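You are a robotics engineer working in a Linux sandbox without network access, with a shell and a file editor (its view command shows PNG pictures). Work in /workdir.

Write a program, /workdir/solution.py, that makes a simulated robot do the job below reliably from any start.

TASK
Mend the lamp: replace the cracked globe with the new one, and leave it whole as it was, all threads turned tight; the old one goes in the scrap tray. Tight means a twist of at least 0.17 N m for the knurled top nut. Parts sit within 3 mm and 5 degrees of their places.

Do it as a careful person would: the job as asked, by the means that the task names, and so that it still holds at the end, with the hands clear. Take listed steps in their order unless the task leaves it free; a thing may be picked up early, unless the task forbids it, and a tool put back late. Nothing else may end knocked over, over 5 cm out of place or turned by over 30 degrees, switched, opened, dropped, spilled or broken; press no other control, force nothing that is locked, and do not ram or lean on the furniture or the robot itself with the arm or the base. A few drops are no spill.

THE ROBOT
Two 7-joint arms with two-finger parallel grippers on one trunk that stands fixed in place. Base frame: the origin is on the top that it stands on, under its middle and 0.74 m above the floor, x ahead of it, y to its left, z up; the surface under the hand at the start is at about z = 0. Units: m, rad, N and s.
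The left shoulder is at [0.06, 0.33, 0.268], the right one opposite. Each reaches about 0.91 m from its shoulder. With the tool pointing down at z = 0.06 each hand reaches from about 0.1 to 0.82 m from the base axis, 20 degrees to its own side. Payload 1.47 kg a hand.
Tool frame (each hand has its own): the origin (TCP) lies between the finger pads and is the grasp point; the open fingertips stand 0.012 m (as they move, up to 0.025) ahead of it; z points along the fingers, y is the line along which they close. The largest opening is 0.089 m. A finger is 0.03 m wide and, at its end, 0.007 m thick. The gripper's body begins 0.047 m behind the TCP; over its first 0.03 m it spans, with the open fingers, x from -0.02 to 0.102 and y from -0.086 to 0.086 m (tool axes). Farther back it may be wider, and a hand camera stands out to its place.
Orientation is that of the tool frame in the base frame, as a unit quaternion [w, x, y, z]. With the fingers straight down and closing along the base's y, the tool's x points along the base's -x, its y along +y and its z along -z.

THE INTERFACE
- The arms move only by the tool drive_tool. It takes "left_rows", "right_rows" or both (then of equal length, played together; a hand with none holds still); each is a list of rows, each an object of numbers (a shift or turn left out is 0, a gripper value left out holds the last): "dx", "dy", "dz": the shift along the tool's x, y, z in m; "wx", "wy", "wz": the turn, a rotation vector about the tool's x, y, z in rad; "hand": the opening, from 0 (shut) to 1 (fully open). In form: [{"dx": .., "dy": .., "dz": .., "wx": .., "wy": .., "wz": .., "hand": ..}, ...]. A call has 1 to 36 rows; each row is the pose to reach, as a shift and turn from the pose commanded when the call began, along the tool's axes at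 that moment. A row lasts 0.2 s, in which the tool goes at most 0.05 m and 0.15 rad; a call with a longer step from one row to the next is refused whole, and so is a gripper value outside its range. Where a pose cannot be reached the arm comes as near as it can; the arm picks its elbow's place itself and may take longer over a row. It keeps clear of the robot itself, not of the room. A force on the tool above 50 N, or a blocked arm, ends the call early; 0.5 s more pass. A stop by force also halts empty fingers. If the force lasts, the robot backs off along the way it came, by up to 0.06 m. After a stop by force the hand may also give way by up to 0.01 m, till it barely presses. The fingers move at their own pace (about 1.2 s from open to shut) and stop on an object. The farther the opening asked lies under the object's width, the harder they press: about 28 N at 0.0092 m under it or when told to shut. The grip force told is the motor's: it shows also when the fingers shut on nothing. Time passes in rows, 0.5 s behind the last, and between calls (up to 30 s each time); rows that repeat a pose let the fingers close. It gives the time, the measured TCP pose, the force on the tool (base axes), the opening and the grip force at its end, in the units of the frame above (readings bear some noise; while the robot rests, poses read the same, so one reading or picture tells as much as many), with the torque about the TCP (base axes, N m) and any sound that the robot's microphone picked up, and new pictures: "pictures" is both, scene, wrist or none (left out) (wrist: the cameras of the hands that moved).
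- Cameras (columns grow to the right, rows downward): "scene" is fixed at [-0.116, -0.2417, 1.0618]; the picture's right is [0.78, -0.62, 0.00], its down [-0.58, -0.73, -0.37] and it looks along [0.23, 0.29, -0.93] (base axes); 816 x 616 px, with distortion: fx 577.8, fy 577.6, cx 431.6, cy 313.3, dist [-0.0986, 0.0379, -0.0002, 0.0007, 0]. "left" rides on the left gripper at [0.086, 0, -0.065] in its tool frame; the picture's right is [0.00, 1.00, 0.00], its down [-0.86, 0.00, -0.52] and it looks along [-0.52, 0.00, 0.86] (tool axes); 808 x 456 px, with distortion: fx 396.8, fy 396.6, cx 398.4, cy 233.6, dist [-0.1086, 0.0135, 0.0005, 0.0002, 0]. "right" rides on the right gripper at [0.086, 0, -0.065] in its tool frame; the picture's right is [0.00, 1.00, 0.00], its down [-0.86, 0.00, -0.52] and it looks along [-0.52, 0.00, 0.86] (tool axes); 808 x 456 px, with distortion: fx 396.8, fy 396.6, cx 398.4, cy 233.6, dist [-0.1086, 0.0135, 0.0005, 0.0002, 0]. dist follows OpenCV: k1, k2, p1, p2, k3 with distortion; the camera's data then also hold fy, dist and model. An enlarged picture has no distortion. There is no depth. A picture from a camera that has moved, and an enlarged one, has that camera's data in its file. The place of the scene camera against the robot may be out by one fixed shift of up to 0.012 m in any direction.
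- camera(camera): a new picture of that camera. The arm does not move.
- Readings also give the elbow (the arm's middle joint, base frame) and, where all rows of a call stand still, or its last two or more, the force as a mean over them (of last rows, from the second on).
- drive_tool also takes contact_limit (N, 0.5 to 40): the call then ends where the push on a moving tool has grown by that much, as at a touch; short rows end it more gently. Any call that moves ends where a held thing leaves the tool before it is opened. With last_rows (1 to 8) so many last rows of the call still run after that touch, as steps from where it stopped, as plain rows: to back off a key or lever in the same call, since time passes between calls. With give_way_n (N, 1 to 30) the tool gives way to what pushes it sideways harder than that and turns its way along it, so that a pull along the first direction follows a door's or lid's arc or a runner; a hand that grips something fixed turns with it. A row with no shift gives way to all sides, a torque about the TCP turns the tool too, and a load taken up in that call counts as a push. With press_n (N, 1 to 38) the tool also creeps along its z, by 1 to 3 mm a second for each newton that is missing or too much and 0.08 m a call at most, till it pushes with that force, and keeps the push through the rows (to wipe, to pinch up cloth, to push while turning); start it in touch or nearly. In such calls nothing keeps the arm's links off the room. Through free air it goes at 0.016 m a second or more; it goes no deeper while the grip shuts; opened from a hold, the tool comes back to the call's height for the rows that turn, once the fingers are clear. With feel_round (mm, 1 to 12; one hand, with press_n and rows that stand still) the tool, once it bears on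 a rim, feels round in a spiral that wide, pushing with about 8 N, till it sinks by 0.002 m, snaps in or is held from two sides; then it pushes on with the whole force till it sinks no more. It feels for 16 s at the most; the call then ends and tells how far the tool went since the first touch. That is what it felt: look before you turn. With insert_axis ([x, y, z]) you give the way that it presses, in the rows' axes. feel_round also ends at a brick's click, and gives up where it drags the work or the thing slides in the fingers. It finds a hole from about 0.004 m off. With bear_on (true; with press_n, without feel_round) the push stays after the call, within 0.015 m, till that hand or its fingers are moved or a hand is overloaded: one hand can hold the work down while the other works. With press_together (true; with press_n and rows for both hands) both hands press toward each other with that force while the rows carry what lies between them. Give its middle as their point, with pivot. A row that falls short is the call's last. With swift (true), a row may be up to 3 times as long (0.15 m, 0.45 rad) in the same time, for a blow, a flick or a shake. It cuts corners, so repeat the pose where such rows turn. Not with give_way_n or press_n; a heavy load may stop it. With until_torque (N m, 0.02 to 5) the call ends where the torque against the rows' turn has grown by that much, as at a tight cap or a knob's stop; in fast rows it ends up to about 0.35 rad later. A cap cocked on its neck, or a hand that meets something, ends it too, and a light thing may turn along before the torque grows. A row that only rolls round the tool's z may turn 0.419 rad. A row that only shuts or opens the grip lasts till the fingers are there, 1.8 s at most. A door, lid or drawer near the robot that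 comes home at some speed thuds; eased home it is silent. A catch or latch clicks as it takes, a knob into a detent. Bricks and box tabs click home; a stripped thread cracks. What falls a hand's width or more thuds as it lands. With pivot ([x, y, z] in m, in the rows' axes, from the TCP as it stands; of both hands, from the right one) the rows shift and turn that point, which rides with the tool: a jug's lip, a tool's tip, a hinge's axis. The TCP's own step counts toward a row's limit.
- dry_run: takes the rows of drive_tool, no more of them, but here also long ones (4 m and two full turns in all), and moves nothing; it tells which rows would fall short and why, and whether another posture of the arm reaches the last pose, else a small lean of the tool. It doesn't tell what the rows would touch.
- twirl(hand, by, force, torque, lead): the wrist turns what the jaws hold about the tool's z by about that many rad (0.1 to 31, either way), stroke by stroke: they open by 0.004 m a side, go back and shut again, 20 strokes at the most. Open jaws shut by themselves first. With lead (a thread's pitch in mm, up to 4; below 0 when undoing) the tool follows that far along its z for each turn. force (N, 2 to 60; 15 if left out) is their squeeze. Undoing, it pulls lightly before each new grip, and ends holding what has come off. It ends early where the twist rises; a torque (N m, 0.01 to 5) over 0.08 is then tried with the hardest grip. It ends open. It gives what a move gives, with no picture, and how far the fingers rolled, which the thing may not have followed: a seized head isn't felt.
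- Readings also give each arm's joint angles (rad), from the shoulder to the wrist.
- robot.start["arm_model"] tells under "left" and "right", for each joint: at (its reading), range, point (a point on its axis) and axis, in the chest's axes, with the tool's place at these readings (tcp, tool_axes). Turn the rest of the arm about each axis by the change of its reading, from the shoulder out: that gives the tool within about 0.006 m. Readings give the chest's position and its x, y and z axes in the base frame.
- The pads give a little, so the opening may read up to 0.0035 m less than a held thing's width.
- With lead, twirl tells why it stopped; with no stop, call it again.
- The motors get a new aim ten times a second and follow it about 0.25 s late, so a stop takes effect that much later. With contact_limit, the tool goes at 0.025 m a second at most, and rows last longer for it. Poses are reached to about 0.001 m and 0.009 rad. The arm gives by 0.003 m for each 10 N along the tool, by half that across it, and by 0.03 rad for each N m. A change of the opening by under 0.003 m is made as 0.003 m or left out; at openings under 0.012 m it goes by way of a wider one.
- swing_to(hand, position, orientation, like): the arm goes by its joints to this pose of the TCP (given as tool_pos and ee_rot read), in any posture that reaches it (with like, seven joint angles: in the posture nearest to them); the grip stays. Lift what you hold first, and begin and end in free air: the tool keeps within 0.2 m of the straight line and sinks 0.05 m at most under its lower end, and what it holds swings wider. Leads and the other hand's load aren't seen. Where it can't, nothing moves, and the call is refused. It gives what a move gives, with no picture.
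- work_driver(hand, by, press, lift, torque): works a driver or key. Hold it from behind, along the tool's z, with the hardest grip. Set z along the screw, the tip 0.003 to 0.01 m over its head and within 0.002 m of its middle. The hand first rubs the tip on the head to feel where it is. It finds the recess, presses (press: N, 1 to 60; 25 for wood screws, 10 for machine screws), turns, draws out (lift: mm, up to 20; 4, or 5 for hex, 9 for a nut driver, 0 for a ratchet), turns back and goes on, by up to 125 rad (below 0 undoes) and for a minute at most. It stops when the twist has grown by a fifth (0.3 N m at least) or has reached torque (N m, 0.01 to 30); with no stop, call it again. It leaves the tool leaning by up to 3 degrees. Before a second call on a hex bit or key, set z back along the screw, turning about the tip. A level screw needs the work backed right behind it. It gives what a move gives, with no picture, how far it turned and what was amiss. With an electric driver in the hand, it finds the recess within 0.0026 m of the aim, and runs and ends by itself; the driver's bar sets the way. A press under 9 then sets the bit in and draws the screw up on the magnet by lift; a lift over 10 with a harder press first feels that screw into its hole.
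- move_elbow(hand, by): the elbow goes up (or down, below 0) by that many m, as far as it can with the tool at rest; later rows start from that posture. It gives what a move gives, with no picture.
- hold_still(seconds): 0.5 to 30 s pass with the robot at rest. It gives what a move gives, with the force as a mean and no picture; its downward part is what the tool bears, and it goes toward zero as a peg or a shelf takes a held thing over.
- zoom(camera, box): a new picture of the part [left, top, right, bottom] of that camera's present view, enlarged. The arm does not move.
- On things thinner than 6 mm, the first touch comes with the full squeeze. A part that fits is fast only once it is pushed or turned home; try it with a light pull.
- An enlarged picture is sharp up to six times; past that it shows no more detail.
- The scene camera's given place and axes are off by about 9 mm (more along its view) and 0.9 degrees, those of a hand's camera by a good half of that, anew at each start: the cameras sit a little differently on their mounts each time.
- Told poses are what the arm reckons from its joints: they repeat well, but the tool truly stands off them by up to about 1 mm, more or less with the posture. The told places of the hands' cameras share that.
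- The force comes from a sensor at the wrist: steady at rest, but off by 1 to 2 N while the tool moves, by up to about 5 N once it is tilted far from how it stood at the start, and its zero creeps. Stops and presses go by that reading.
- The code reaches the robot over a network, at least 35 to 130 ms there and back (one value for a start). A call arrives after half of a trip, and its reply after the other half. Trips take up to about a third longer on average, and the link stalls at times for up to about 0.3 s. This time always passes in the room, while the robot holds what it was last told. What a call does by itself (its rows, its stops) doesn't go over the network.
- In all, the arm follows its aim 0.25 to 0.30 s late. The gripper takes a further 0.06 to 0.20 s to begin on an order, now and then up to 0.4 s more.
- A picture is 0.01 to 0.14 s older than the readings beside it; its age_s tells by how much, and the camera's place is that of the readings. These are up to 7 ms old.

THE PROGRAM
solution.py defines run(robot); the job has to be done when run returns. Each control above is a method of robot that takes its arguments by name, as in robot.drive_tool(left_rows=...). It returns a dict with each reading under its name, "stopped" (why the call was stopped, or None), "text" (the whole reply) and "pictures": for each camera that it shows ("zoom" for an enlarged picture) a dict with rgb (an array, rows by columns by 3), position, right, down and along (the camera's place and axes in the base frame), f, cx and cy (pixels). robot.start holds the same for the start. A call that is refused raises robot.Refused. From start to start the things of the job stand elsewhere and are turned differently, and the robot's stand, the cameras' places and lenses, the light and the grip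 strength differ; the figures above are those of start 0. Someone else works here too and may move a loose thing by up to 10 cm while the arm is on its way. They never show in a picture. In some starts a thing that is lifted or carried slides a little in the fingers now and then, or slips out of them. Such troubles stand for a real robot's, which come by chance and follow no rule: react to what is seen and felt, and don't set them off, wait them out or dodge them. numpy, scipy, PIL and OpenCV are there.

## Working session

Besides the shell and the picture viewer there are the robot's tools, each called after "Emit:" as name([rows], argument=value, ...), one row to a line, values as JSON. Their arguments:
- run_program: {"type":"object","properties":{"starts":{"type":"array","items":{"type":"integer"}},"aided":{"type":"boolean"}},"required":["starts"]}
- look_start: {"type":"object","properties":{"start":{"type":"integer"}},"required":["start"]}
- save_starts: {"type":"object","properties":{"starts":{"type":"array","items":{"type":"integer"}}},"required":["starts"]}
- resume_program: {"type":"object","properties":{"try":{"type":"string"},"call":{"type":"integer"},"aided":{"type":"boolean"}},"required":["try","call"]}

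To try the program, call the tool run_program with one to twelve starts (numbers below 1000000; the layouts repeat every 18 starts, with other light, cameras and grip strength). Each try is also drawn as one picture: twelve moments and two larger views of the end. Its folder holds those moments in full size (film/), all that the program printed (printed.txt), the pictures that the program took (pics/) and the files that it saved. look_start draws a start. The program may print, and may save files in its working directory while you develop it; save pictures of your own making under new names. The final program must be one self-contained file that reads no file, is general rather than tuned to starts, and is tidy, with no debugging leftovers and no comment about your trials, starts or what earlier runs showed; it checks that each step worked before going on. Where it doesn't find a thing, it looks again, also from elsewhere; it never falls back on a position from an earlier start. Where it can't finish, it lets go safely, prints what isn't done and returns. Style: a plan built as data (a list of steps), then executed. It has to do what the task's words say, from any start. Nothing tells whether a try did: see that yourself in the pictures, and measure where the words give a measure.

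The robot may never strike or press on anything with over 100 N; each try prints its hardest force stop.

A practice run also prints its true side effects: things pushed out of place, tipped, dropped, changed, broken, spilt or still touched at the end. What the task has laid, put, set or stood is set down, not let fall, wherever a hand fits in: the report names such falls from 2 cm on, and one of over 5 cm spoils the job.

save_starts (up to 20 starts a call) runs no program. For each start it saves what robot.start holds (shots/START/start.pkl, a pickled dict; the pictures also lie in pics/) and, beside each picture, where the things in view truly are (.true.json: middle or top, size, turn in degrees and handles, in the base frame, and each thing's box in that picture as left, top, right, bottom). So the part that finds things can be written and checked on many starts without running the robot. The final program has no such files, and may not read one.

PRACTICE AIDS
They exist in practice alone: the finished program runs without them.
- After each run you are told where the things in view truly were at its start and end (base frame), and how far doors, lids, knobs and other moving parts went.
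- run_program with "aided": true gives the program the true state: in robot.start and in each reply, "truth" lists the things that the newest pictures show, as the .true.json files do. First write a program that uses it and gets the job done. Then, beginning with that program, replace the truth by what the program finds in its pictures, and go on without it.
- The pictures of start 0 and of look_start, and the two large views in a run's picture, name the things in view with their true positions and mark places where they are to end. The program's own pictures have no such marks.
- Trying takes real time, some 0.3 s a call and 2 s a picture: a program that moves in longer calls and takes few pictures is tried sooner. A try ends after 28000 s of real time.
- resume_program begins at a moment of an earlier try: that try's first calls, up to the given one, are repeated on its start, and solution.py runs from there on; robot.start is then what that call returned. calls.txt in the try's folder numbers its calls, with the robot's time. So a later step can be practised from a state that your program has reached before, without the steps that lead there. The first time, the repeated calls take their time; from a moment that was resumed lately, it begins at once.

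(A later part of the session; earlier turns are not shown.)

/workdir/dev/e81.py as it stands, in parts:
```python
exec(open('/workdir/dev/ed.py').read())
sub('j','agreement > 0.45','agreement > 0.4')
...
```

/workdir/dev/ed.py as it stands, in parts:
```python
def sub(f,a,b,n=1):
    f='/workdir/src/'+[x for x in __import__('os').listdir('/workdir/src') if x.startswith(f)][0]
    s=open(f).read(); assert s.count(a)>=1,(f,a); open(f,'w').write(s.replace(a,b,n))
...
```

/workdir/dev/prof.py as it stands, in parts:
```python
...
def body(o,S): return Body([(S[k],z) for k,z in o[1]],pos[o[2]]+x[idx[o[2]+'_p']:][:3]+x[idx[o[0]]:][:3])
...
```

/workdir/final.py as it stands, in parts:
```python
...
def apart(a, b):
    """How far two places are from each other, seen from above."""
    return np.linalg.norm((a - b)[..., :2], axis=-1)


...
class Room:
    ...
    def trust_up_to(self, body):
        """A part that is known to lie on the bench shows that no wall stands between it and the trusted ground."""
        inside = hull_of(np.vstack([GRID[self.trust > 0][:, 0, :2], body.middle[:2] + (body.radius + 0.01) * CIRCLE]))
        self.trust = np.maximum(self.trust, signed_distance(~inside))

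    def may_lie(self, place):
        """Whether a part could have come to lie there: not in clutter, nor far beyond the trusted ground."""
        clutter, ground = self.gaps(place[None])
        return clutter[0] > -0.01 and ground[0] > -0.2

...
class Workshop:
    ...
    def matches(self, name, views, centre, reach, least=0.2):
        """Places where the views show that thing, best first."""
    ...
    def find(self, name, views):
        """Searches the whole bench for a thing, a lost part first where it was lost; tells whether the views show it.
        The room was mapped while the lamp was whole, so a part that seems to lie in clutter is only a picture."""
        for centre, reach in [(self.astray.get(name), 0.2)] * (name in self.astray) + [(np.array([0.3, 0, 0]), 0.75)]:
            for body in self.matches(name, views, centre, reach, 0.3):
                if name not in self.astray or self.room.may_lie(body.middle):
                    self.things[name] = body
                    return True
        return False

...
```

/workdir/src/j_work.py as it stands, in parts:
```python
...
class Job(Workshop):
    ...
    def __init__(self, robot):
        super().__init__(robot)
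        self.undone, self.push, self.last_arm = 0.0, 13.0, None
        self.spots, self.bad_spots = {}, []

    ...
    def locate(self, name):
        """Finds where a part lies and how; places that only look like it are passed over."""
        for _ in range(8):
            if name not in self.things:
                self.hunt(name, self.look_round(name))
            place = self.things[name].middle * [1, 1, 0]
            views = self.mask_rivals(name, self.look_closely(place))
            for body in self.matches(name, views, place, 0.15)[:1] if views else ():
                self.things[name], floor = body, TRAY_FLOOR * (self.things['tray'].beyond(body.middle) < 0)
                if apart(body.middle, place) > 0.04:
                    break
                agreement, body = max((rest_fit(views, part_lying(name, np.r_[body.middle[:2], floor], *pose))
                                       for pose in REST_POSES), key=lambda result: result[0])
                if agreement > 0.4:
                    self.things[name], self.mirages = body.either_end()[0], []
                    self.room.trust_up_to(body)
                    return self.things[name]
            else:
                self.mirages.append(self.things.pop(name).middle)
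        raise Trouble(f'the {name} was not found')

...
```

```bash
cd /workdir && cat src/h_arm.py src/f_room.py src/d_search.py
```

```text
# ---------------------------------------------------------------- an arm

FULL_OPENING = 0.089
GIVE = 0.0006  # how far the commanded pose lies beyond the tool for each newton of a press
ROW_KEYS = ('dx', 'dy', 'dz', 'wx', 'wy', 'wz')


class Slipped(Trouble):
    """The shut fingers are empty."""


class Refusal(Trouble):
    """The robot would not make a move."""


class Arm:
    """Moves one arm, and keeps the name of the part it last shut on (gripped) and of the one it carries (load),
    with that one's body in the tool frame (held)."""

    def __init__(self, robot, readings, side):
        self.robot, self.readings, self.side = robot, readings, side
        self.chain = Chain(robot.start, side)
        self.aim, self.opening, self.idle_force = self.pose, self.width, 0.0
        self.gripped, self.load, self.held, self.shunned = None, None, None, []

    def reading(self, name):
        return np.array(self.readings[f'{self.side}_{name}'], float)

    @property
    def pose(self):
        return self.reading('tool_pos'), Rotation.from_quat(np.roll(self.reading('ee_rot'), -1)).as_matrix()

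    @property
    def posture(self):
        return self.reading('joint angles')

    @property
    def width(self):
        return float(self.reading('grip_width'))

    @property
    def push(self):
        """How hard the tool bears down, beyond what the sensor read when the hand last swung through free air."""
        return self.reading('ft_force')[2] - self.idle_force

    @property
    def has_lost(self):
        return self.opening == 0 and self.width < PARTS[self.gripped].width - 0.006

    @property
    def holding(self):
        position, axes = self.pose
        return part_at(self.load, position + axes @ self.held.foot, axes @ self.held.axis)

    def hold(self, name, body):
        position, axes = self.pose
        self.load, self.held = name, part_at(name, (body.foot - position) @ axes, body.axis @ axes)

    def extra_balls(self):
        return np.vstack([finger_balls(self.width)] + ([body_balls(self.held)] if self.load else []))

    def bulk(self):
        centres, radii, link = self.chain.bulk(self.posture[None], self.extra_balls())
        return np.c_[centres[0], radii], link

    def call(self, control, way=UP, **arguments):
        """Makes a call and keeps track of the commanded pose (aim), which a stop leaves on the line of the way.
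        Tells whether a limit asked for ended it."""
        try:
            reply = getattr(self.robot, control)(**arguments)
        except self.robot.Refused as refusal:
            raise Refusal(f'the {self.side} arm refused a move: {refusal}')
        self.readings.update(reply)
        (position, axes), (wanted, wanted_axes), stopped = self.pose, self.aim, reply['stopped'] or ''
        if 'measured' in stopped:
            self.aim = self.pose
        elif stopped or 'press_n' in arguments:
            depth = GIVE * max(self.reading('ft_force')[2], 0) * ('press_n' in arguments)
            self.aim = (wanted + way * (way @ (position - wanted)) - depth * UP,
                        wanted_axes @ turned(roll_between(wanted_axes, axes) * UP))
        if self.has_lost:
            raise Slipped(f'the {self.gripped} is not in the fingers')
        if stopped and 'asked' not in stopped:
            raise Trouble(f'the {self.side} arm was stopped: {stopped}')
        return bool(stopped)

    def play(self, moves, **options):
        """Plays rows of shifts and turns from the commanded pose."""
        rows = [dict(zip(ROW_KEYS, map(float, move)), hand=self.opening / FULL_OPENING) for move in moves]
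        position, axes = self.aim
        shift = axes @ moves[-1][:3]
        self.aim = position + shift, axes @ turned(moves[-1][3:])
        return self.call('drive_tool', unit(shift) if shift.any() else UP, **{f'{self.side}_rows': rows}, **options)

    def check_arrival(self):
        (position, axes), (wanted, wanted_axes) = self.pose, self.aim
        if np.linalg.norm(position - wanted) > 0.006 or np.linalg.norm(axes - wanted_axes) > 0.07:
            self.aim = self.pose
            self.shunned.append(self.posture)
            raise Trouble(f'the {self.side} arm fell short')
        if abs(position[2] - wanted[2]) > 0.0012:
            self.aim = np.r_[wanted[:2], position[2]], wanted_axes

    def drive(self, position, axes=None, step=0.04, **options):
        start, start_axes = self.aim
        turn = Rotation.from_matrix(start_axes.T @ (start_axes if axes is None else axes)).as_rotvec()
        count = int(min(36, 1 + max(np.linalg.norm(position - start) / step, np.linalg.norm(turn) / 0.13)))
        stopped = self.play(np.outer(np.arange(1, count + 1) / count, np.r_[(position - start) @ start_axes, turn]),
                            **options)
        if not options:
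            self.check_arrival()
        return stopped

    def rise_to(self, height, **options):
        return self.drive(np.r_[self.aim[0][:2], height], **options)

    def settle(self, position, axes):
        """Corrects the free hand if it measures far from the pose given."""
        if np.linalg.norm(self.pose[0] - position) > 0.0012 or np.linalg.norm(self.pose[1] - axes) > 0.025:
            self.aim = self.pose
            self.drive(position, axes)

    def roll(self, angle, advance=0.0, pauses=0, step=0.4, **options):
        """Rolls about the tool's z and advances along it, after some rows at rest."""
        shares = np.r_[np.zeros(pauses), np.linspace(0, 1, int(abs(angle) / step) + 2)[1:]]
        return self.play(np.outer(shares, [0, 0, advance, 0, 0, angle]), **options)

    def bear(self, force, turn=0.0):
        """A small step that brings the force on the gripping tool toward the one given, with a roll."""
        shift = (self.reading('ft_force') - force) * GIVE * [0.2, 0.2, 0.6]
        shift -= 0.3 * shift[2] * unit((self.chain.base - self.aim[0]) * [1, 1, 0])
        self.play([np.r_[shift @ self.aim[1], 0, 0, turn]])

    def set_jaws(self, opening):
        self.opening = opening
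        self.play(np.zeros((1, 6)))

    def shut_on(self, name):
        self.gripped = name
        self.set_jaws(0.0)
        if abs(self.width - PARTS[name].width) > 0.004:
            raise Trouble(f'the fingers did not shut well on the {name}')

    def swing(self, goal):
        """Goes by the joints, in pieces along which the tool neither strays nor sinks much."""
        line = np.linspace(self.posture, goal, 25)
        places, axes = self.chain.pose(line)
        first, longest = 0, len(line)
        while first < len(line) - 1:
            for last in range(min(first + longest, len(line) - 1), first, -1):
                piece = places[first:last + 1]
                stray = piece - np.linspace(piece[0], piece[-1], len(piece))
                if np.linalg.norm(stray, axis=1).max() < 0.12 and piece[:, 2].min() > piece[[0, -1], 2].min() - 0.03:
                    break
            quaternion = np.roll(Rotation.from_matrix(axes[last]).as_quat(), 1)
            try:
                self.call('swing_to', hand=self.side, position=places[last].tolist(), orientation=quaternion.tolist(),
                          like=line[last].tolist())
            except Refusal:
                longest = (last - first) // 2
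                if longest > 2:
                    continue
                self.shunned.append(line[last])
                raise
            self.aim, self.idle_force, first = (places[last], axes[last]), self.reading('ft_force')[2], last
            self.check_arrival()
            planned, taken = self.chain.bulk(np.array([line[last], self.posture]), finger_balls(self.width))[0]
            if np.linalg.norm(taken - planned, axis=1).max() > 0.05 or abs(self.posture - line[last]).max() > 1:
                raise Trouble(f'the {self.side} arm took another posture than planned')

# ---------------------------------------------------------------- the room

CELL = 0.015
GRID = np.stack(np.meshgrid(*(np.arange(low, high, CELL) for low, high in ((-0.7, 1.1), (-1.2, 1.2), (0, 0.31))),
                            indexing='ij'), -1)


def field_at(field, points):
    index = np.moveaxis(points[..., :field.ndim] - GRID[0, 0, 0, :field.ndim], -1, 0) / CELL
    return ndimage.map_coordinates(field, index, order=1, mode='nearest')


def hull_of(points):
    """The cells of the ground that lie in the convex hull of the points."""
    index = np.round((points[:, 1::-1] - GRID[0, 0, 0, 1::-1]) / CELL).astype(np.int32)
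    return cv2.fillConvexPoly(np.zeros(GRID.shape[:2], np.uint8), cv2.convexHull(index), 1) > 0


def signed_distance(cells):
    return (ndimage.distance_transform_edt(~cells) - ndimage.distance_transform_edt(cells)) * CELL


class Room:
    """What the pictures tell of the space over the bench: a ray that ends on wood has met nothing on its way.
    Walls are of wood too, so the ground is trusted only near the things, the places and the robot's points."""

    def __init__(self, views, things, places, robot):
        free, barred = np.zeros((2,) + GRID.shape[:3], bool)
        for view in views:
            wood, clear = (view.colours[WOOD] > 0.5).astype(np.uint8), view.clear * view.roomy
            wood = cv2.morphologyEx(wood, cv2.MORPH_CLOSE, np.ones((7, 7), np.uint8)) * clear
            unknown = np.ones_like(wood)
            for thing in things:
                for _, points in thing.patches():
                    view.fill(unknown, points, 0)
            pixels, depth = view.pixels(GRID), view.depth(GRID)
            doubt = np.where(depth > 0.05, view.doubt * view.f / np.maximum(depth, 0.05), np.inf)
            inward = [view.sample(cv2.distanceTransform(mask, cv2.DIST_L2, 3), pixels)
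                      for mask in (wood, clear - wood, unknown)]
            free |= inward[0] > 0.4 * doubt
            barred |= (inward[1] > 2) & (inward[2] > 1.5 * doubt)
        trusted = np.vstack([places] + [thing.foot for thing in things])
        beyond = [ndimage.distance_transform_edt(~hull_of(x)) * CELL for x in (trusted, np.vstack([trusted, robot]))]
        self.trust = np.maximum(0.16 - beyond[0], 0.08 - beyond[1])
        self.bare = ndimage.distance_transform_edt(free[..., 0]) * CELL - CELL / 2
        bench = hull_of(np.vstack([GRID[self.bare > 0.04][:, 0], trusted]))
        clutter = barred & ~free
        clutter &= ndimage.binary_opening(clutter[..., 0] & bench, np.ones((3, 3)))[..., None]
        clutter[0, 0, 0] = True
        self.clutter = signed_distance(clutter)

    def trust_up_to(self, body):
        """A part that is known to lie on the bench shows that no wall stands between it and the trusted ground."""
        inside = hull_of(np.vstack([GRID[self.trust > 0][:, 0, :2], body.middle[:2] + (body.radius + 0.01) * CIRCLE]))
        self.trust = np.maximum(self.trust, signed_distance(~inside))

    def may_lie(self, place):
        """Whether a part could have come to lie there: not in clutter, nor far beyond the trusted ground."""
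        clutter, ground = self.gaps(place[None])
        return clutter[0] > -0.01 and ground[0] > -0.2

    def gaps(self, points):
        """How far these points are from the clutter, and from the end of the trusted ground."""
        clutter = field_at(self.clutter, points) + np.maximum(points[..., 2] - GRID[0, 0, -1, 2], 0)
        return clutter, field_at(self.trust, points)

def likeness(view, body, shifts):
    """How well the body, shifted by each of these, matches the view's colours, and how much of it would show.
    It has to stand out from the bench or the tray, so that the pictures on the leaflet do not match."""
    depth, middle, pixels = view.depth(body.middle), view.pixels(body.middle), view.pixels(body.middle + shifts)
    if depth < body.height / 2 + 0.03:
        return np.zeros((2, len(shifts)))
    span = view.f * body.radius / depth
    left, top, right, bottom = np.clip(np.r_[pixels.min(0) - span, pixels.max(0) + span], 0, 2000).astype(int)
    if view.colours[body.colour][top:bottom, left:right].sum() < 0.25 * span ** 2:
        return np.zeros(len(shifts)), view.sample(view.clear, pixels[None])[0]
    places, patches = pixels - middle, list(body.patches())
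    pixels = np.clip(view.pixels(np.vstack([points for _, points in patches])), -500, 1400)
    low, high = pixels.min(0), pixels.max(0) + 1
    zoom = min(1.0, 36 / min(high - low))
    corner, pad = low - 7 / zoom, np.ceil(abs(places).max(0) * zoom).astype(int) + 1
    size = np.ceil((high - low) * zoom).astype(int) + 15
    drawing = np.full(size[::-1], -1, np.int16)
    for colour, points in patches:
        view.fill(drawing, points, colour, corner, zoom)
    if body.hollow:
        ends = np.zeros((2,) + drawing.shape, np.uint8)
        for end, ring in zip(ends, body.mouths()):
            view.fill(end, ring, 1, corner, zoom)
        drawing[ends.all(0)] = -1
    window = np.array([[zoom, 0, pad[0] - corner[0] * zoom], [0, zoom, pad[1] - corner[1] * zoom]])

    def cut(image):
        return cv2.warpAffine(image, window, tuple(size + 2 * pad))

    def total(image, mask):
        sums = cv2.matchTemplate(image, mask.astype(np.float32), cv2.TM_CCORR)
        return view.sample(sums, (places * zoom + pad)[None])[0]

    def band(mask):
        return cv2.dilate(mask, cv2.getStructuringElement(cv2.MORPH_ELLIPSE, (11, 11))) - mask

    def share(image, mask):
        return total(image * clear, mask) / (total(clear, mask) + 1)

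    clear, score, weight = cut(view.clear).astype(np.float32), 0, 1e-6
    for colour in set(np.unique(drawing)) - {-1}:
        within, has = (drawing == colour).astype(np.uint8), cut(view.colours[colour])
        root = np.sqrt(np.maximum(total(clear, within), 0))
        score, weight = score + root * (share(has, within) - share(has, band(within))), weight + root
    whole = (drawing >= 0).astype(np.uint8)
    on_ground = ramp(share(cut(np.maximum(view.colours[WOOD], view.colours[BLUE])), band(whole)), 0.1, 0.4)
    return on_ground * score / weight, np.maximum(total(clear, whole), 0) / whole.sum()


def search(views, bodies, reach):
    """Slides each body over the bench, as far as reach; returns the best matches as (score, body), best first."""
    step = 0.003 if reach < 0.2 else 0.006
    count = int(np.ceil(reach / 0.06 - 0.5)) * 2 + 1
    cells = int(0.06 / step)
    run = (np.arange(cells) - (cells - 1) / 2) * step
    shifts = np.array([(x, y, 0) for x in run for y in run])
    found = []
    for body in bodies:
        total, weight = np.zeros((2, count * cells, count * cells))
        for view in views:
            score, shown = np.zeros((2,) + total.shape)
            for i, j in itertools.product(range(count), repeat=2):
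                tile = np.s_[i * cells:(i + 1) * cells, j * cells:(j + 1) * cells]
                there = body.moved(np.array([i - count // 2, j - count // 2, 0]) * 0.06)
                score[tile], shown[tile] = (x.reshape(cells, cells) for x in likeness(view, there, shifts))
            score *= shown
            if len(views) > 1:
                score, shown = (0.1 * x + 0.9 * ndimage.maximum_filter(x, 1 + 2 * int(view.doubt / step))
                                for x in (score, shown))
            total, weight = total + score, weight + shown
        score = total / (0.6 * weight + 0.4 * np.maximum(weight, 1.2))
        peaks = np.argwhere((score == ndimage.maximum_filter(score, int(0.05 / step))) & (score > 0.1))
        found += [(score[i, j], body.moved(np.r_[(np.array([i, j]) - (len(score) - 1) / 2) * step, 0]))
                  for i, j in peaks]
    return sorted(found, key=lambda match: -match[0])
```

```bash
cd /workdir && cat src/g_route.py && cat dev/t90.py && ls && ls dev | head -100
```

```text
# ---------------------------------------------------------------- planning (costs are in seconds)

AWKWARD, BLOCKED = 150.0, 1000.0
TRAVEL_HEIGHT, SLANT_HEIGHT, RUN_IN = 0.34, 0.29, 0.07
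OWN_ROOM, ELBOW_ROOM = 0.21, 0.05  # taken to be free round an arm's base; kept free between the arms
GUARD = 0.04, 0.015  # between these gaps the robot begins to refuse moves toward the other arm


def strain(gap, margin=0.05):
    return 20 * np.maximum(1 - gap / margin, 0) ** 2


def duration(a, b):
    move = abs(a - b)
    return move.max(-1) + 0.4 * move[..., :6].sum(-1)


def ball_gap(centres, radii, others, other_radii):
    """The least gap between two sets of balls, for each posture."""
    square = np.sum(centres ** 2, -1)[..., None] + np.sum(others ** 2, -1)[..., None, :] \
        - 2 * centres @ np.swapaxes(others, -1, -2)
    return (np.sqrt(np.maximum(square, 0)) - radii[:, None] - other_radii).min((-1, -2))


class Planner:
    """Finds postures and routes for one arm with what it holds (extra: balls in the tool frame).
    Of the other arm, the fixed balls bar the way, and the yielding ones make way at a cost.
    Each posture that has failed (shunned) makes it warier of the other arm, which the robot guards by a wide margin."""

    def __init__(self, chain, extra, room, things, fixed, yielding, shunned):
        self.chain, self.extra, self.room, self.things = chain, extra, room, things
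        self.fixed, self.yielding, self.shunned = fixed, yielding, np.reshape(shunned, (-1, 7))
        self.least_gap, self.wariness = 0.004, 12 + 35 * min(len(shunned), 5)

    def solid_gaps(self, centres, radii, link, target=None):
        """How near the arm is to the other arm (first), the mast, the bench, itself and the things.
        With a target, the hand may touch that thing, and its fingers the bench."""
        moving, wary = link >= 2, (link >= 2) & ((link < 8) | (target is None))
        gaps = [ball_gap(centres[:, moving], radii[moving], x[:, :3], x[:, 3]) for x in (self.fixed, MAST)]
        gaps.append((centres[:, wary, 2] - radii[wary]).min(1))
        for outer, inner in ((link >= 7, link <= 3), ((link == 5) | (link == 6), link <= 2)):
            gaps.append(ball_gap(centres[:, outer], radii[outer], centres[:, inner], radii[inner]))
        for name, thing in self.things.items():
            which = moving & (link < 7) if name == target else moving
            gaps.append((thing.gaps(centres[:, which]) - radii[which]).min(1))
        return np.array(gaps)

    def crowding(self, q, target=None):
        """What it costs to be in these postures."""
        centres, radii, link = self.chain.bulk(q, self.extra)
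        gaps, centres, radii = self.solid_gaps(centres, radii, link, target), centres[:, link >= 2], radii[link >= 2]
        clutter, ground = self.room_gaps(centres, radii)
        yielding = ball_gap(centres, radii, self.yielding[:, :3], self.yielding[:, 3])
        return BLOCKED * (gaps.min(0) < self.least_gap) + strain(gaps.min(0)) + self.wariness * ramp(gaps[0], *GUARD) \
            + strain(clutter) + np.interp(ground, (-0.3, -0.02, 0.03), (60, 22, 0)) \
            + 12 * ramp(yielding, ELBOW_ROOM + 0.02, ELBOW_ROOM)

    def room_gaps(self, centres, radii):
        clutter, ground = self.room.gaps(centres)
        return [(x - radii).min(1) for x in (clutter, np.maximum(ground, OWN_ROOM - apart(centres, self.chain.base)))]

    def ventures(self, postures):
        """Whether the arm or the gripper's body would go into clutter or leave the trusted ground, for each way."""
        centres, radii, link = self.chain.bulk(postures.reshape(-1, 7), self.extra)
        wary = (link >= 2) & (link < 8)
        return (np.minimum(*self.room_gaps(centres[:, wary], radii[wary])) < -0.01).reshape(len(postures), -1).any(1)

    def awkwardness(self, q):
        """The cost of working near joint limits, near full stretch, or as in a posture that has failed."""
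        spare = np.minimum(q - self.chain.limits[0], self.chain.limits[1] - q).min(1)
        agility = np.linalg.svd(self.chain.motion(q)[2], compute_uv=False)[:, -1]
        return strain(spare, 0.45) + strain(agility, 0.11) + BLOCKED * (agility < 0.025) + self.ill_fame(q)

    def ill_fame(self, q):
        alike = abs(q[:, None] - self.shunned) < 0.35
        return 10 * np.sum(alike[..., :6].all(2) * (1 + alike[..., 6]), 1)

    def glide(self, q, position, turn=0 * UP, target=None):
        """Follows a straight move of the tool, with a turn, from these postures; returns its cost and its steps."""
        start, axes = self.chain.pose(q)
        count = int(np.ceil(max(np.linalg.norm(position - start, axis=1).max() / 0.06, abs(turn).max() / 0.5, 1)))
        steps, lost = [q], np.zeros(len(q), bool)
        for share in np.arange(1, count + 1) / count:
            q, reached = self.chain.solve(q, start + share * (position - start), axes @ turned(share * turn))
            steps.append(q)
            lost |= ~reached
        cost = np.max([self.crowding(step, target) + self.awkwardness(step) for step in steps], 0)
        return cost + BLOCKED * lost, np.stack(steps, 1)

    def stations(self, place, low, high, target=None, roll=0.0, aside=0.0):
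        """Ways to work up and down over a place, with a roll at the low end and a step aside at the top.
        Returns their costs and their postures (station, step, joint), which run from the top down."""
        chain, bottom = self.chain, np.r_[place[:2], low]
        seeds = np.random.default_rng(0).uniform(*(0.7 * chain.limits + 0.3 * chain.limits.mean(0)), (160, 7))
        seeds[:, 0] = chain.sense * np.arctan2(*(bottom - chain.base)[1::-1])
        seeds[:60, 1:6] = [-0.3, 0, 2, 0, 1.3] + 0.5 * seeds[:60, 1:6] * [0, 1, 0, 0, 0]
        q, reached = chain.solve(seeds, bottom, DOWNWARD, rounds=30, any_roll=True)
        reached &= (abs(q[:, 4]) < 1.4) & (q[:, 5] > 0)
        if not reached.any():
            return np.array([10 * BLOCKED]), chain.at[None, None]
        q = q[reached] * ([1] * 6 + [0])
        q = q[np.sort(np.unique(np.round(q / 0.3), axis=0, return_index=True)[1])]
        middles = np.arange(-6, 7) * 0.4 * (1 - abs(roll) / 5.5)
        q = (q[:, None] + np.outer(middles, np.eye(7)[6])).reshape(-1, 7)
        cost = self.crowding(q, target) + self.awkwardness(q) + 2 * abs(q[:, [2, 4]]).sum(1)
        q = q[np.argsort(cost)[:130]]
        if roll:
            q = self.glide(q, bottom, -roll / 2 * UP, target)[1][:, -1]
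        cost, column = self.glide(q, np.r_[place[:2], high], target=target)
        rolling, sweep = self.glide(q, bottom, roll * UP, target)
        top, axes = chain.pose(column[:, -1])
        stepping, step = self.glide(column[:, -1], top - aside * axes[..., 0], target=target)
        cost = np.max([cost, rolling, stepping], 0) + 0.5 * abs(q[:, [2, 4]]).sum(1)
        return cost, np.concatenate([column[:, ::-1], sweep, step[:, -1:]], 1)

    def slanted_stations(self, positions, headings, slants, target, swivel):
        """Ways to these poses: the hand comes to the top with its heading, leans there by its slant,
        goes straight down, and runs in along its fingers."""
        befores = positions - RUN_IN * facing(headings, slants)[..., 2]
        chain, tops, axes = self.chain, befores * [1, 1, 0] + SLANT_HEIGHT * UP, facing(headings, 0 * slants)
        q = chain.upright(tops, swivel)
        q[:, 6] = wrapped(q[:, 6] + np.sign(chain.axes[6] @ chain.tool[:, 2]) * roll_between(chain.pose(q)[1], axes))
        q, reached = chain.solve(q, tops, axes)
        cost, postures = self.glide(q, tops, np.outer(slants, SIDEWAYS), target)
        for places in (befores, positions):
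            leg, steps = self.glide(postures[:, -1], places, target=target)
            cost, postures = np.maximum(cost, leg), np.concatenate([postures, steps], 1)
        return cost + BLOCKED * (~reached | self.ventures(postures)) + abs(swivel), postures

    def hindrance(self, start, goals):
        """How much worse the direct way to each goal is than its ends; bounded, as there may be a way round."""
        ways = np.array([self.crowding(step) for step in np.linspace(start, goals, 9)])
        return np.minimum(ways.max(0) - ways[[0, -1]].max(0), 20)

    def leg_costs(self, starts, goals):
        counts = np.ceil(duration(starts, goals) / 0.16).astype(int) + 1
        q = np.vstack([np.linspace(a, b, n + 2)[1:-1] for a, b, n in zip(starts, goals, counts)])
        cost = np.concatenate([self.crowding(chunk) for chunk in np.array_split(q, len(q) // 150 + 1)])
        lean = 1 + self.chain.pose(q)[1][:, 2, 2]
        cost += self.ill_fame(q) + 60 * lean + BLOCKED * (lean > 0.2)
        return np.array([leg.max() + 0.1 * leg.sum() for leg in np.split(cost, np.cumsum(counts)[:-1])]) \
            + duration(starts, goals) + 1

    def route(self, start, goal):
        """The cheapest way found from one posture to another, as its cost and the postures to go by.
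        An arm that begins a little too near to something may get out by ways that are no nearer."""
        first_gap = self.solid_gaps(*self.chain.bulk(start[None], self.extra)).min()
        self.least_gap = np.clip(first_gap - 0.002, -0.008, 0.004)
        best = self.leg_costs(start[None], goal[None])[0], [start, goal]
        fair = duration(start, goal) + 4 + 2 * self.crowding(np.array([start, goal])).max()
        for spread in (0.3, 0.7):
            if best[0] < fair + 20 * (spread > 0.5):
                break
            chance = np.random.default_rng(len(self.shunned))
            vias = start + np.outer(np.linspace(0, 1, 120), goal - start) + spread * chance.normal(size=(120, 7))
            places = self.chain.pose(vias)[0]
            places[:, 2] = np.clip(places[:, 2], 0.4, 0.55)
            vias[::2] = self.chain.solve(vias[::2], places[::2], DOWNWARD, any_roll=True)[0]
            vias = np.clip(vias, self.chain.limits[0] + 0.3, self.chain.limits[1] - 0.3)
            detour = self.crowding(vias) + 0.5 * self.awkwardness(vias) + duration(start, vias) + duration(vias, goal)
            nodes = np.vstack([start, vias[np.argsort(detour)[:int(12 + 20 * spread)]], goal])
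            costs, pairs = np.zeros((len(nodes), len(nodes))), np.triu_indices(len(nodes), 1)
            costs[pairs] = self.leg_costs(nodes[pairs[0]], nodes[pairs[1]])
            total, before = dijkstra(costs, directed=False, indices=len(nodes) - 1, return_predecessors=True)
            order = [0]
            while before[order[-1]] >= 0:
                order.append(before[order[-1]])
            if total[0] < best[0]:
                best = total[0], list(nodes[order])
        return best
exec(open('/workdir/dev/lib.py').read())
def print(*a,**k): builtins.print(*a,**k)
job=state('/workdir/runs/057_start296/state_8_*'); name='cowl'
job.astray[name]=np.array([.436,-.153,0]); job.things.pop(name,None); job.mirages=[]
vs=job.mask_rivals(name,[view('057_start296',n) for n in (34,35,36)])
bodies=[part_at(name,np.array([.3,0,0]))]+[part_lying(name,np.array([.3,0,0]),np.pi/2,h) for h in np.arange(4)*np.pi/4]
for s,b in search(vs,bodies,.75)[:14]: print(round(s,2),b.middle.round(3),b.axis.round(1),job.room.may_lie(b.middle))
sheet([draw(v) for v in vs]+[draw(view('057_start296',62))],2)
__pycache__
build.sh
dev
final.py
pics
runs
shots
solution.py
src
start0
a.py
ba0.py
caps.py
col.py
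cols.pkl
dbg.py
e1.py
e72.py
e73.py
e74.py
e76.py
e80.py
e81.py
ed.py
ev.py
ex1.py
ex2.py
ex3.py
ex4.py
ex5.py
ex6.py
ex7.py
ex8.py
exp1.py
exp10.py
exp2.py
exp3.py
exp4.py
exp5.py
exp6.py
exp7.py
exp8.py
exp9.py
expc.py
expd.py
flt.py
hull.pkl
hull.py
hull2.py
hull3.py
hull_f.py
inject_drops.py
k1.py
k2.py
lg.py
lib.py
log.sh
m.png
m2.png
mont.py
n1.py
n2.py
n3.py
o1.txt
o2.txt
prof.py
rect.py
resume.txt
sheet0.png
sheet1.png
sheet2.png
sim.py
sim2.py
slides.py
src_v1
src_v2
src_v3
src_v4
src_v5
src_v6
src_v7
src_v8
summ.py
summ2.py
t1.py
t10.py
t11.py
t12.py
t13.py
t2.py
t3.py
t4.py
t5.py
t6.py
t63.py
t64.py
t65.py
t66.py
t67.py
t68.py
t69.py
t7.py
t70.py
t71.py
t75.py
t77.py
t78.py
t8.py
t80.py
t81.py
```

```bash
cd /workdir && cat src/a_head.py && cat dev/dbg.py && cat dev/lib.py && cat build.sh
```

```text
"""Mend the lamp: strip it, swap the cracked globe for the new one, and build it up again."""
import itertools
from collections import namedtuple
from contextlib import suppress

import cv2
import numpy as np
from scipy import ndimage
from scipy.sparse.csgraph import dijkstra
from scipy.spatial.transform import Rotation

SIDEWAYS, UP = np.eye(3)[1:]
DOWNWARD = np.diag([-1.0, 1.0, -1.0])
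CIRCLE = np.array([(np.cos(a), np.sin(a)) for a in np.arange(20) * np.pi / 10])


class Trouble(Exception):
    """A step did not work out as it should."""


def unit(v):
    return v / np.linalg.norm(v, axis=-1, keepdims=True)


def turned(rotvec):
    return Rotation.from_rotvec(rotvec).as_matrix()


def roll_between(axes, other_axes):
    turn = np.swapaxes(axes, -1, -2) @ other_axes
    return np.arctan2(turn[..., 1, 0], turn[..., 0, 0])


def wrapped(angle):
    return (angle + np.pi) % (2 * np.pi) - np.pi


def facing(headings, slants):
    """The axes of a hand that points down, is turned to each heading and then leans about its closing line."""
    return turned(np.outer(headings, UP)) @ DOWNWARD @ turned(np.outer(slants, SIDEWAYS))


def apart(a, b):
    """How far two places are from each other, seen from above."""
    return np.linalg.norm((a - b)[..., :2], axis=-1)


def ramp(x, low, high):
    return np.clip((x - low) / (high - low), 0, 1)


def combinations(*choices):
    """Every way to pick one value from each of the choices, as one array for each."""
    return np.array(list(itertools.product(*choices))).T


def frame_of(axis):
    """Three axes as columns, the last along the given one."""
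    first = unit(np.cross([0, 1, 0] if abs(axis[1]) < 0.9 else [1, 0, 0], axis))
    return np.column_stack([first, np.cross(axis, first), axis])


def fingertip(width):
    """How far the fingertips stand ahead of the TCP at this opening."""
    return np.sqrt(0.055 ** 2 - (width / 2 - 0.009) ** 2) - 0.030



# ================================================================ DEV ONLY
import pickle, time, traceback
import builtins, resource
_log = open('log.txt', 'a', buffering=1) if not __name__ == '__main__' else None
def print(*a, **k):
    builtins.print(*a, **k, file=_log)
    if _log and a and str(a[0])[:1] not in ' =': builtins.print(*a, **k)
np.set_printoptions(precision=4, suppress=True, linewidth=200)
_S = {'n': 0, 'truth': {}, 'pic': 0, 't': 0}
def _v(x, k=1e3, p=1): return '[' + ' '.join(f'%.{p}f' % (k * a) for a in np.ravel(x)) + ']'
_short = {'new globe': 'new', 'lamp shade': 'shade', 'vent cowl': 'cowl', 'knurled top nut': 'nut', 'cracked globe': 'old', 'scrap tray': 'tray', 'lamp leaflet': 'leaf', 'lamp tank': 'tank'}
class _Proxy:
    def __init__(s, r): s.r = r; s.start = r.start; s.Refused = r.Refused; s.truth(r.start)
    def truth(s, rep):
        out = ''
        for t in rep.get('truth') or []:
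            if 'centre' not in t: continue
            if t['centre'][2] < -0.2: raise RuntimeError('DEV: a part has left the bench')
            n = _short.get(t['name'], t['name']); new = (t['centre'], t['yaw'], t['tilt']); old = _S['truth'].get(n)
            if old is None or np.abs(np.subtract(new[0], old[0])).max() > 0.0015 or abs(new[2] - old[2]) > 1 or (n in ('tank', 'tray', 'leaf') and abs(new[1] - old[1]) > 1):
                out += f' <{n} {_v(new[0], p=0)} y{new[1]:.0f} t{new[2]}>'; _S['truth'][n] = new
        return out
    def __getattr__(s, name):
        def f(**kw):
            try: rep = getattr(s.r, name)(**kw)
            except s.r.Refused as e: print('   REFUSED', name, e); raise
            _S['n'] += 1; _S['t'] = rep.get('time', _S['t']); _S['last'] = s.truth(rep)
            if name in ('camera', 'zoom'): print(f"  #{_S['n']} {name} {kw}{_S['last']}")
            return rep
        return f
_call = Arm.call
def _dcall(self, control, way=UP, **kw):
    aim = self.aim if control != 'swing_to' else (np.array(kw['position']), Rotation.from_quat(np.roll(kw['orientation'], -1)).as_matrix())
    try: return _call(self, control, way, **kw)
    finally:
        p, R = self.pose; rows = kw.get(self.side + '_rows')
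        opt = {k[:7]: v for k, v in kw.items() if k in ('contact_limit', 'press_n', 'until_torque', 'give_way_n')}
        extra = [l for l in self.readings['text'].split('\n') if any(w in l for w in ('sound', 'thud', 'click', 'crack', 'short', 'slid'))]
        print(f"  #{_S['n']} t{_S['t']:.0f} {self.side[0]} {control[:5] + (' %.1f rolled %s' % (kw['by'], self.readings.get('fingers rolled')) if control == 'twirl' else '') if rows is None else 'rows%d wz%.2f' % (len(rows), rows[-1]['wz'])} {opt or ''} p{_v(p)} e{_v(p - aim[0])} r{_v(Rotation.from_matrix(R @ aim[1].T).as_rotvec(), p=0)} w{self.width * 1e3:.1f}/{float(self.reading('gripper_force')):.0f} F{_v(self.reading('ft_force'), 1)} T{self.reading('ft_torque')[2]:.2f} q{_v(self.posture, 1, 2)}"
              + (f" like{_v(kw['like'], 1, 2)}" if control == 'swing_to' and np.abs(self.posture - kw['like']).max() > 0.05 else '') + (f" STOP {self.readings['stopped'][:150]}" if self.readings['stopped'] else '') + _S.get('last', ''), *extra)
Arm.call = _dcall
_fit = fit; _H = []
import sys
_names = {id(TANK): 'lamp', id(NEW_GLOBE): 'new', id(OLD_GLOBE): 'old', id(SHADE): 'shade', id(COWL): 'cowl', id(NUT): 'nut', id(ROD): 'rod'}
def fit(views, body, slack, others=(), reaches=(8, 5, 2.5, 2, 1.5), mount=None, axes=np.eye(3)):
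    out = _fit(views, body, slack, others, reaches, mount, axes)
    if sys._getframe(1).f_code.co_name in ('<genexpr>', 'rest_fit'): return out
    print(f"    fit {_names[id(body.solids[0][0])]} v{[getattr(v, 'number', 0) for v in views]} foot{_v(out[0].foot)} d{_v((out[0].middle - body.middle) @ axes)} tilt{_v(out[0].axis[:2], p=0)} found {out[2]:.2f}" + (f' mount{_v(out[1])}' if mount is not None else ''))
    return out
_rest_fit = rest_fit
def rest_fit(views, body):
    _H.append(_rest_fit(views, body)); out = _H[-1]
    if len(_H) == len(REST_POSES):
        print(f"    poses {_names[id(body.solids[0][0])]} v{[getattr(v, 'number', 0) for v in views]}", *[f'{f:.2f}@{_v(b.middle, p=0)}t{np.degrees(np.arccos(np.clip(b.axis[2], -1, 1))):.0f}h{np.degrees(np.arctan2(b.axis[1], b.axis[0])):.0f}' for f, b in sorted(_H, key=lambda r: -r[0])[:6]]); _H.clear()
    return out
_search = search
def search(views, bodies, reach):
    out = _search(views, bodies, reach)
    print(f"    search {type(bodies[0]).__name__ if isinstance(bodies[0], Tray) else _names[id(bodies[0].solids[0][0])]} v{[getattr(v, 'number', 0) for v in views]} {reach}:", *[f'{s:.2f}{_v(b.foot[:2], p=0)}' for s, b in out[:3]])
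    return out
_look = Workshop.look
def _dlook(self, camera, focus=None, picture=None):
    picture = picture or self.robot.camera(camera=camera)['pictures'][camera]
    view = _look(self, camera, focus, picture); view.number = _S['pic']; _S['pic'] += 1
    pickle.dump(dict(picture=picture, camera=camera, mount=self.mounts.get(camera), clear=np.packbits(view.clear), roomy=np.packbits(view.roomy), stack=list(self.stack), call=_S['n'],
                     things={k: (b.foot, getattr(b, 'yaw', b.axis)) for k, b in self.things.items()}, truth=dict(_S['truth']),
                     arms={a.side: (a.pose, a.width, a.posture, a.load, a.load and (a.held.foot, a.held.axis)) for a in self.arms}), open(f'view_{view.number:03d}.pkl', 'wb'))
    return view
Workshop.look = _dlook
def _trace(cls, name):
    f = getattr(cls, name)
    def g(self, *a, **k):
        print(f' {name}', *[x if isinstance(x, str) else f'{x.arm.side} cost {x.cost:.1f}' if isinstance(x, Station) else x.side if isinstance(x, Arm) else '' for x in a])
        return f(self, *a, **k)
    setattr(cls, name, g)
for _n in ('travel', 'hunt', 'calibrate', 'take', 'set_aside', 'put_in_tray', 'put_on_lamp', 'wrench', 'unscrew', 'recover', 'retrieve', 'locate', 'pinch', 'lay_down', 'drag', 'go_round'): _trace(Job, _n)

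import sys, types, os, copy
if os.path.exists('/workdir/dev/inject.py'): exec(open('/workdir/dev/inject.py').read())
_mod = sys.modules['lampdev'] = types.ModuleType('lampdev')
for _c in (Job, Arm, Chain, Body, Tray, View, Room): _c.__module__ = 'lampdev'; setattr(_mod, _c.__name__, _c)
_solids = [TANK, GALLERY, ROD, NEW_GLOBE, OLD_GLOBE, SHADE, COWL, NUT]
class _P(pickle.Pickler):
    def persistent_id(s, o):
        if isinstance(o, _Proxy): return 'robot'
        if isinstance(o, Solid): return _solids.index(o)
def _dump(job, k):
    j = copy.copy(job); j.views = []
    for v in job.views:
        v = copy.copy(v); v.rgb = v.tones = None; v.colours = {WOOD: (v.colours[WOOD] > .5)}; j.views.append(v)
    job.readings.pop('pictures', None)
    _P(open(f'state_{k}_call{_S["n"]}.pkl', 'wb')).dump((j, _S, k))
def _wrap(k, step):
    def g(job, *a):
        if _S.get('step') != k:
            _S['step'] = k; print(f'==== step {k} {PLAN[k - _S.get("skip", 0)][0]} at call {_S["n"]}')
            if k: _dump(job, k)
        return step(job, *a)
    return g
PLAN[:] = [(e[0], _wrap(k, e[1])) + e[2:] for k, e in enumerate(PLAN)]
_run = run
def run(robot):
    t = time.time(); proxy = _Proxy(robot)
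    try:
        if 'arm_model' not in robot.start or robot.start['time'] > 0:
            class U(pickle.Unpickler):
                def persistent_load(s, i): return proxy if i == 'robot' else _solids[i]
            first, *hook = open('/workdir/dev/resume.txt').read().strip().split('\n')
            job, S, k = U(open(first, 'rb')).load()
            for key, value in dict(astray={}, mirages=[]).items(): job.__dict__.setdefault(key, value)
            job.readings.update(robot.start); _S['job'] = None
            _S.update(S); _S['skip'] = k; _S['step'] = None; del PLAN[:k]
            exec('\n'.join(hook), globals(), dict(job=job, robot=robot))
            Job.__new__ = lambda c, *a: job if a else object.__new__(c); Job.__init__ = lambda s, r: None
        _run(proxy)
    except Exception: print(traceback.format_exc())
    print('real', round(time.time() - t), 'cpu', round(time.process_time()), 'sim', _S['t'], 'pics', _S['pic'], 'MB', resource.getrusage(0).ru_maxrss // 1024)
import sys,glob,json,os
exec(open('/workdir/final.py').read()); exec(open('/workdir/dev/dbg.py').read().split("_call = Arm.call")[0])
import types
_mod = sys.modules['lampdev'] = types.ModuleType('lampdev')
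for _c in (Job, Arm, Chain, Body, Tray, View, Room): _c.__module__ = 'lampdev'; setattr(_mod, _c.__name__, _c)
_solids = [TANK, GALLERY, ROD, NEW_GLOBE, OLD_GLOBE, SHADE, COWL, NUT]
def state(f):
    class U(pickle.Unpickler):
        def persistent_load(s, i): return None if i == 'robot' else _solids[i]
    return U(open(glob.glob(f)[0],'rb')).load()[0]
def view(run,n,mount='saved'):
    d=pickle.load(open(glob.glob(f'/workdir/runs/{run}*/view_{n:03d}.pkl')[0],'rb')); v=View(d['picture'],d['mount'] if isinstance(mount,str) else mount)
    for k in ('clear','roomy'): setattr(v,k,np.unpackbits(d[k])[:v.clear.size].reshape(v.clear.shape))
    v.d=d; v.number=n
    if d['camera']!='scene':
        v.pose,v.width,v.q,v.load,h=d['arms'][d['camera']]
        v.held=v.load and part_at(v.load,v.pose[0]+v.pose[1]@h[0],v.pose[1]@h[1])
    if 'lamp' in d['things']: v.lamp=lamp_with(d['stack'],d['things']['lamp'][0])
    return v
def draw(v,bodies=(),others=(),S=1,box=None):
    im=cv2.resize(np.clip(v.tones**2-4,0,255).astype(np.uint8)[:,:,::-1],None,fx=S,fy=S,interpolation=cv2.INTER_CUBIC)
    cv2.drawContours(im,cv2.findContours(cv2.resize(v.clear,None,fx=S,fy=S,interpolation=0),cv2.RETR_LIST,1)[0],-1,(255,128,0),1)
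    for b in bodies:
        p,n,o,w=edge_offsets(v,b,[x for x in others if x is not b],1.5)
        for u,oo,ww in zip(v.pixels(p),o,w):
            cv2.circle(im,tuple(np.round(((u+.5)*S-.5)*8).astype(int)),8,(0,255,0) if abs(oo)<0.7 and ww>.3 else (0,0,255),-1,shift=3)
    im=im if box is None else im[box[1]*S:box[3]*S,box[0]*S:box[2]*S].copy()
    cv2.putText(im,str(v.number),(5,20),0,.7,(255,255,255),2); return im
def sheet(ims,cols,out='/workdir/dev/m.png'):
    H=max(i.shape[0] for i in ims); W=max(i.shape[1] for i in ims); S=np.zeros(((len(ims)+cols-1)//cols*H,cols*W,3),np.uint8)
    for k,i in enumerate(ims): S[k//cols*H:k//cols*H+i.shape[0],k%cols*W:k%cols*W+i.shape[1]]=i
    cv2.imwrite(out,S)
def topview(job,S=5):
    room=job.room; h=((room.clutter<0)*GRID[...,2]).max(2)
    im=np.zeros(h.shape+(3,),np.uint8); im[room.bare>0]=(40,90,130); im[h>0]=np.stack([h[h>0]*600+60]*3,-1); im[abs(room.trust-.02)<.008]=(0,200,200)
    im=cv2.resize(im,None,fx=S,fy=S,interpolation=0)
    P=lambda p: tuple(int(x) for x in ((np.array(p)[:2]-GRID[0,0,0,:2])/CELL*S+S/2)[::-1])
    for b in job.things.values(): cv2.circle(im,P(b.foot),int(b.radius/CELL*S),(0,255,0),1)
    for b in ([.06,.33],[.06,-.33],[0,0]): cv2.circle(im,P(b),int(.057/CELL*S),(255,0,0),1)
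    return im[15*S:110*S,20*S:140*S]
def why(pl,q,target=None):
    c,r,l=pl.chain.bulk(q,pl.extra); out={}
    def add(k,g,which):
        i,j=np.unravel_index(g.argmin(),g.shape); out[k]=f'{g.min()*1e3:.0f}(s{i} L{l[which][j]})'
    mv=l>=2
    [add(k,(np.linalg.norm(c[:,mv,None]-x[:,:3],axis=-1)-r[mv,None]-x[:,3]).min(-1),mv) for k,x in (('fixed',pl.fixed),('mast',MAST))]
    w=mv&((l<8)|(target is None)); add('bench',c[:,w,2]-r[w],w)
    for o,i in ((l>=7,l<=3),((l==5)|(l==6),l<=2)): add('self%d'%l[o][0],(np.linalg.norm(c[:,o,None]-c[:,None,i],axis=-1)-r[o,None]-r[i]).min(-1),o)
    for n,t in pl.things.items():
        w=mv&(l<7) if n==target else mv; add(n,t.gaps(c[:,w])-r[w],w)
    cl,gr=pl.room.gaps(c[:,mv]); add('clutter',cl-r[mv],mv); add('ground',gr-r[mv],mv)
    return ' '.join(f'{k}={v}' for k,v in out.items())+f' awk={pl.awkwardness(q).max():.0f}'
#!/bin/sh
cd /workdir
cat src/*.py > final.py
if [ "$1" = final ]; then cp final.py solution.py; else cat final.py dev/dbg.py > solution.py; fi
python3 -m py_compile solution.py && wc -l solution.py
```

```bash
cd /workdir && cp -r src dev/src_v9 && cat dev/ed.py && python3 - <<'EOF'
exec(open('dev/ed.py').read())
import re
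p='src/j_work.py'; s=open(p).read()
s=s.replace('self.push','self.bearing'); open(p,'w').write(s)
sub('j',"""                if apart(body.middle, place) > 0.04:
                    break
""","""                if apart(body.middle, place) > 0.04:
                    self.mirages.append(place)
                    break
""")
sub('i',"""            for body in self.matches(name, views, centre, reach, 0.3):
                if name not in self.astray or self.room.may_lie(body.middle):
""","""            for body in self.matches(name, views, centre, reach, 0.3):
                if name in self.astray and self.matches(name, views, body.middle, 0.03, 0.65):
                    self.room.trust_up_to(body)
                if name not in self.astray or self.room.may_lie(body.middle):
""")
EOF
./build.sh; grep -n "bearing" src/*.py; ls runs/057_start291 | head -80; cat dev/resume.txt
```

```text
def sub(f,a,b,n=1):
    f='/workdir/src/'+[x for x in __import__('os').listdir('/workdir/src') if x.startswith(f)][0]
    s=open(f).read(); assert s.count(a)>=1,(f,a); open(f,'w').write(s.replace(a,b,n))
def between(f,a,b,new):
    f='/workdir/src/'+[x for x in __import__('os').listdir('/workdir/src') if x.startswith(f)][0]
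    s=open(f).read(); i=s.index(a); j=s.index(b,i) if b else len(s); open(f,'w').write(s[:i]+new+s[j:])
2089 solution.py
src/b_shapes.py:27:        reach, bearing = np.hypot(eye[0], eye[1]), np.arctan2(eye[1], eye[0])
src/b_shapes.py:31:            before, after = (self.dz[k] * (reach * np.cos(angle - bearing) - self.r[i])
src/b_shapes.py:39:            for angle in bearing + np.array([1, -1]) * np.arccos(graze) if abs(graze) < 1 else ():
src/i_job.py:243:        bearing, reach, height = combinations(np.arange(-2.6, 2.7, 0.2), (0.28, 0.42), (0.4, 0.55))
src/i_job.py:244:        postures = chain.upright(chain.base + np.c_[reach * np.cos(bearing), reach * np.sin(bearing), height])
src/j_work.py:6:STROKE_PRESS = 0.002  # bearing down this far keeps the loose lamp from sliding
src/j_work.py:51:        self.undone, self.bearing, self.last_arm = 0.0, 13.0, None
src/j_work.py:101:            self.bearing = min(self.bearing + 2, 20)
src/j_work.py:124:            self.bearing = min(self.bearing + 2, 20)
src/j_work.py:303:            arm.bear(force + share * self.bearing * UP)
src/j_work.py:305:            arm.bear(force + self.bearing * UP, step)
src/j_work.py:309:            arm.bear(force + share * self.bearing * UP)
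calls.txt
film
film.png
log.txt
pics
printed.txt
solution.py
state_1_call7.pkl
state_2_call42.pkl
state_3_call165.pkl
state_4_call181.pkl
state_5_call211.pkl
state_6_call239.pkl
view_000.pkl
view_001.pkl
view_002.pkl
view_003.pkl
view_004.pkl
view_005.pkl
view_006.pkl
view_007.pkl
view_008.pkl
view_009.pkl
view_010.pkl
view_011.pkl
view_012.pkl
view_013.pkl
view_014.pkl
view_015.pkl
view_016.pkl
view_017.pkl
view_018.pkl
view_019.pkl
view_020.pkl
view_021.pkl
view_022.pkl
view_023.pkl
view_024.pkl
view_025.pkl
view_026.pkl
view_027.pkl
view_028.pkl
view_029.pkl
view_030.pkl
view_031.pkl
view_032.pkl
view_033.pkl
view_034.pkl
view_035.pkl
view_036.pkl
view_037.pkl
view_038.pkl
view_039.pkl
view_040.pkl
view_041.pkl
view_042.pkl
view_043.pkl
view_044.pkl
view_045.pkl
view_046.pkl
view_047.pkl
view_048.pkl
view_049.pkl
view_050.pkl
view_051.pkl
view_052.pkl
view_053.pkl
view_054.pkl
view_055.pkl
view_056.pkl
view_057.pkl
view_058.pkl
view_059.pkl
view_060.pkl
view_061.pkl
view_062.pkl
view_063.pkl
view_064.pkl
view_065.pkl
view_066.pkl
/workdir/runs/053_start51/state_9_call471.pkl
for a in job.arms: a.aim=a.pose; a.opening=a.width
_sl = Job.see_load
def _biased(self, arm, view, _sl=_sl):
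    _sl(self, arm, view)
    if arm.load == 'top nut' and not getattr(self, 'biased', 0): self.biased = 1; arm.hold(arm.load, arm.holding.moved(np.array([0.0028, 0.001, 0.003])))
Job.see_load = _biased
```

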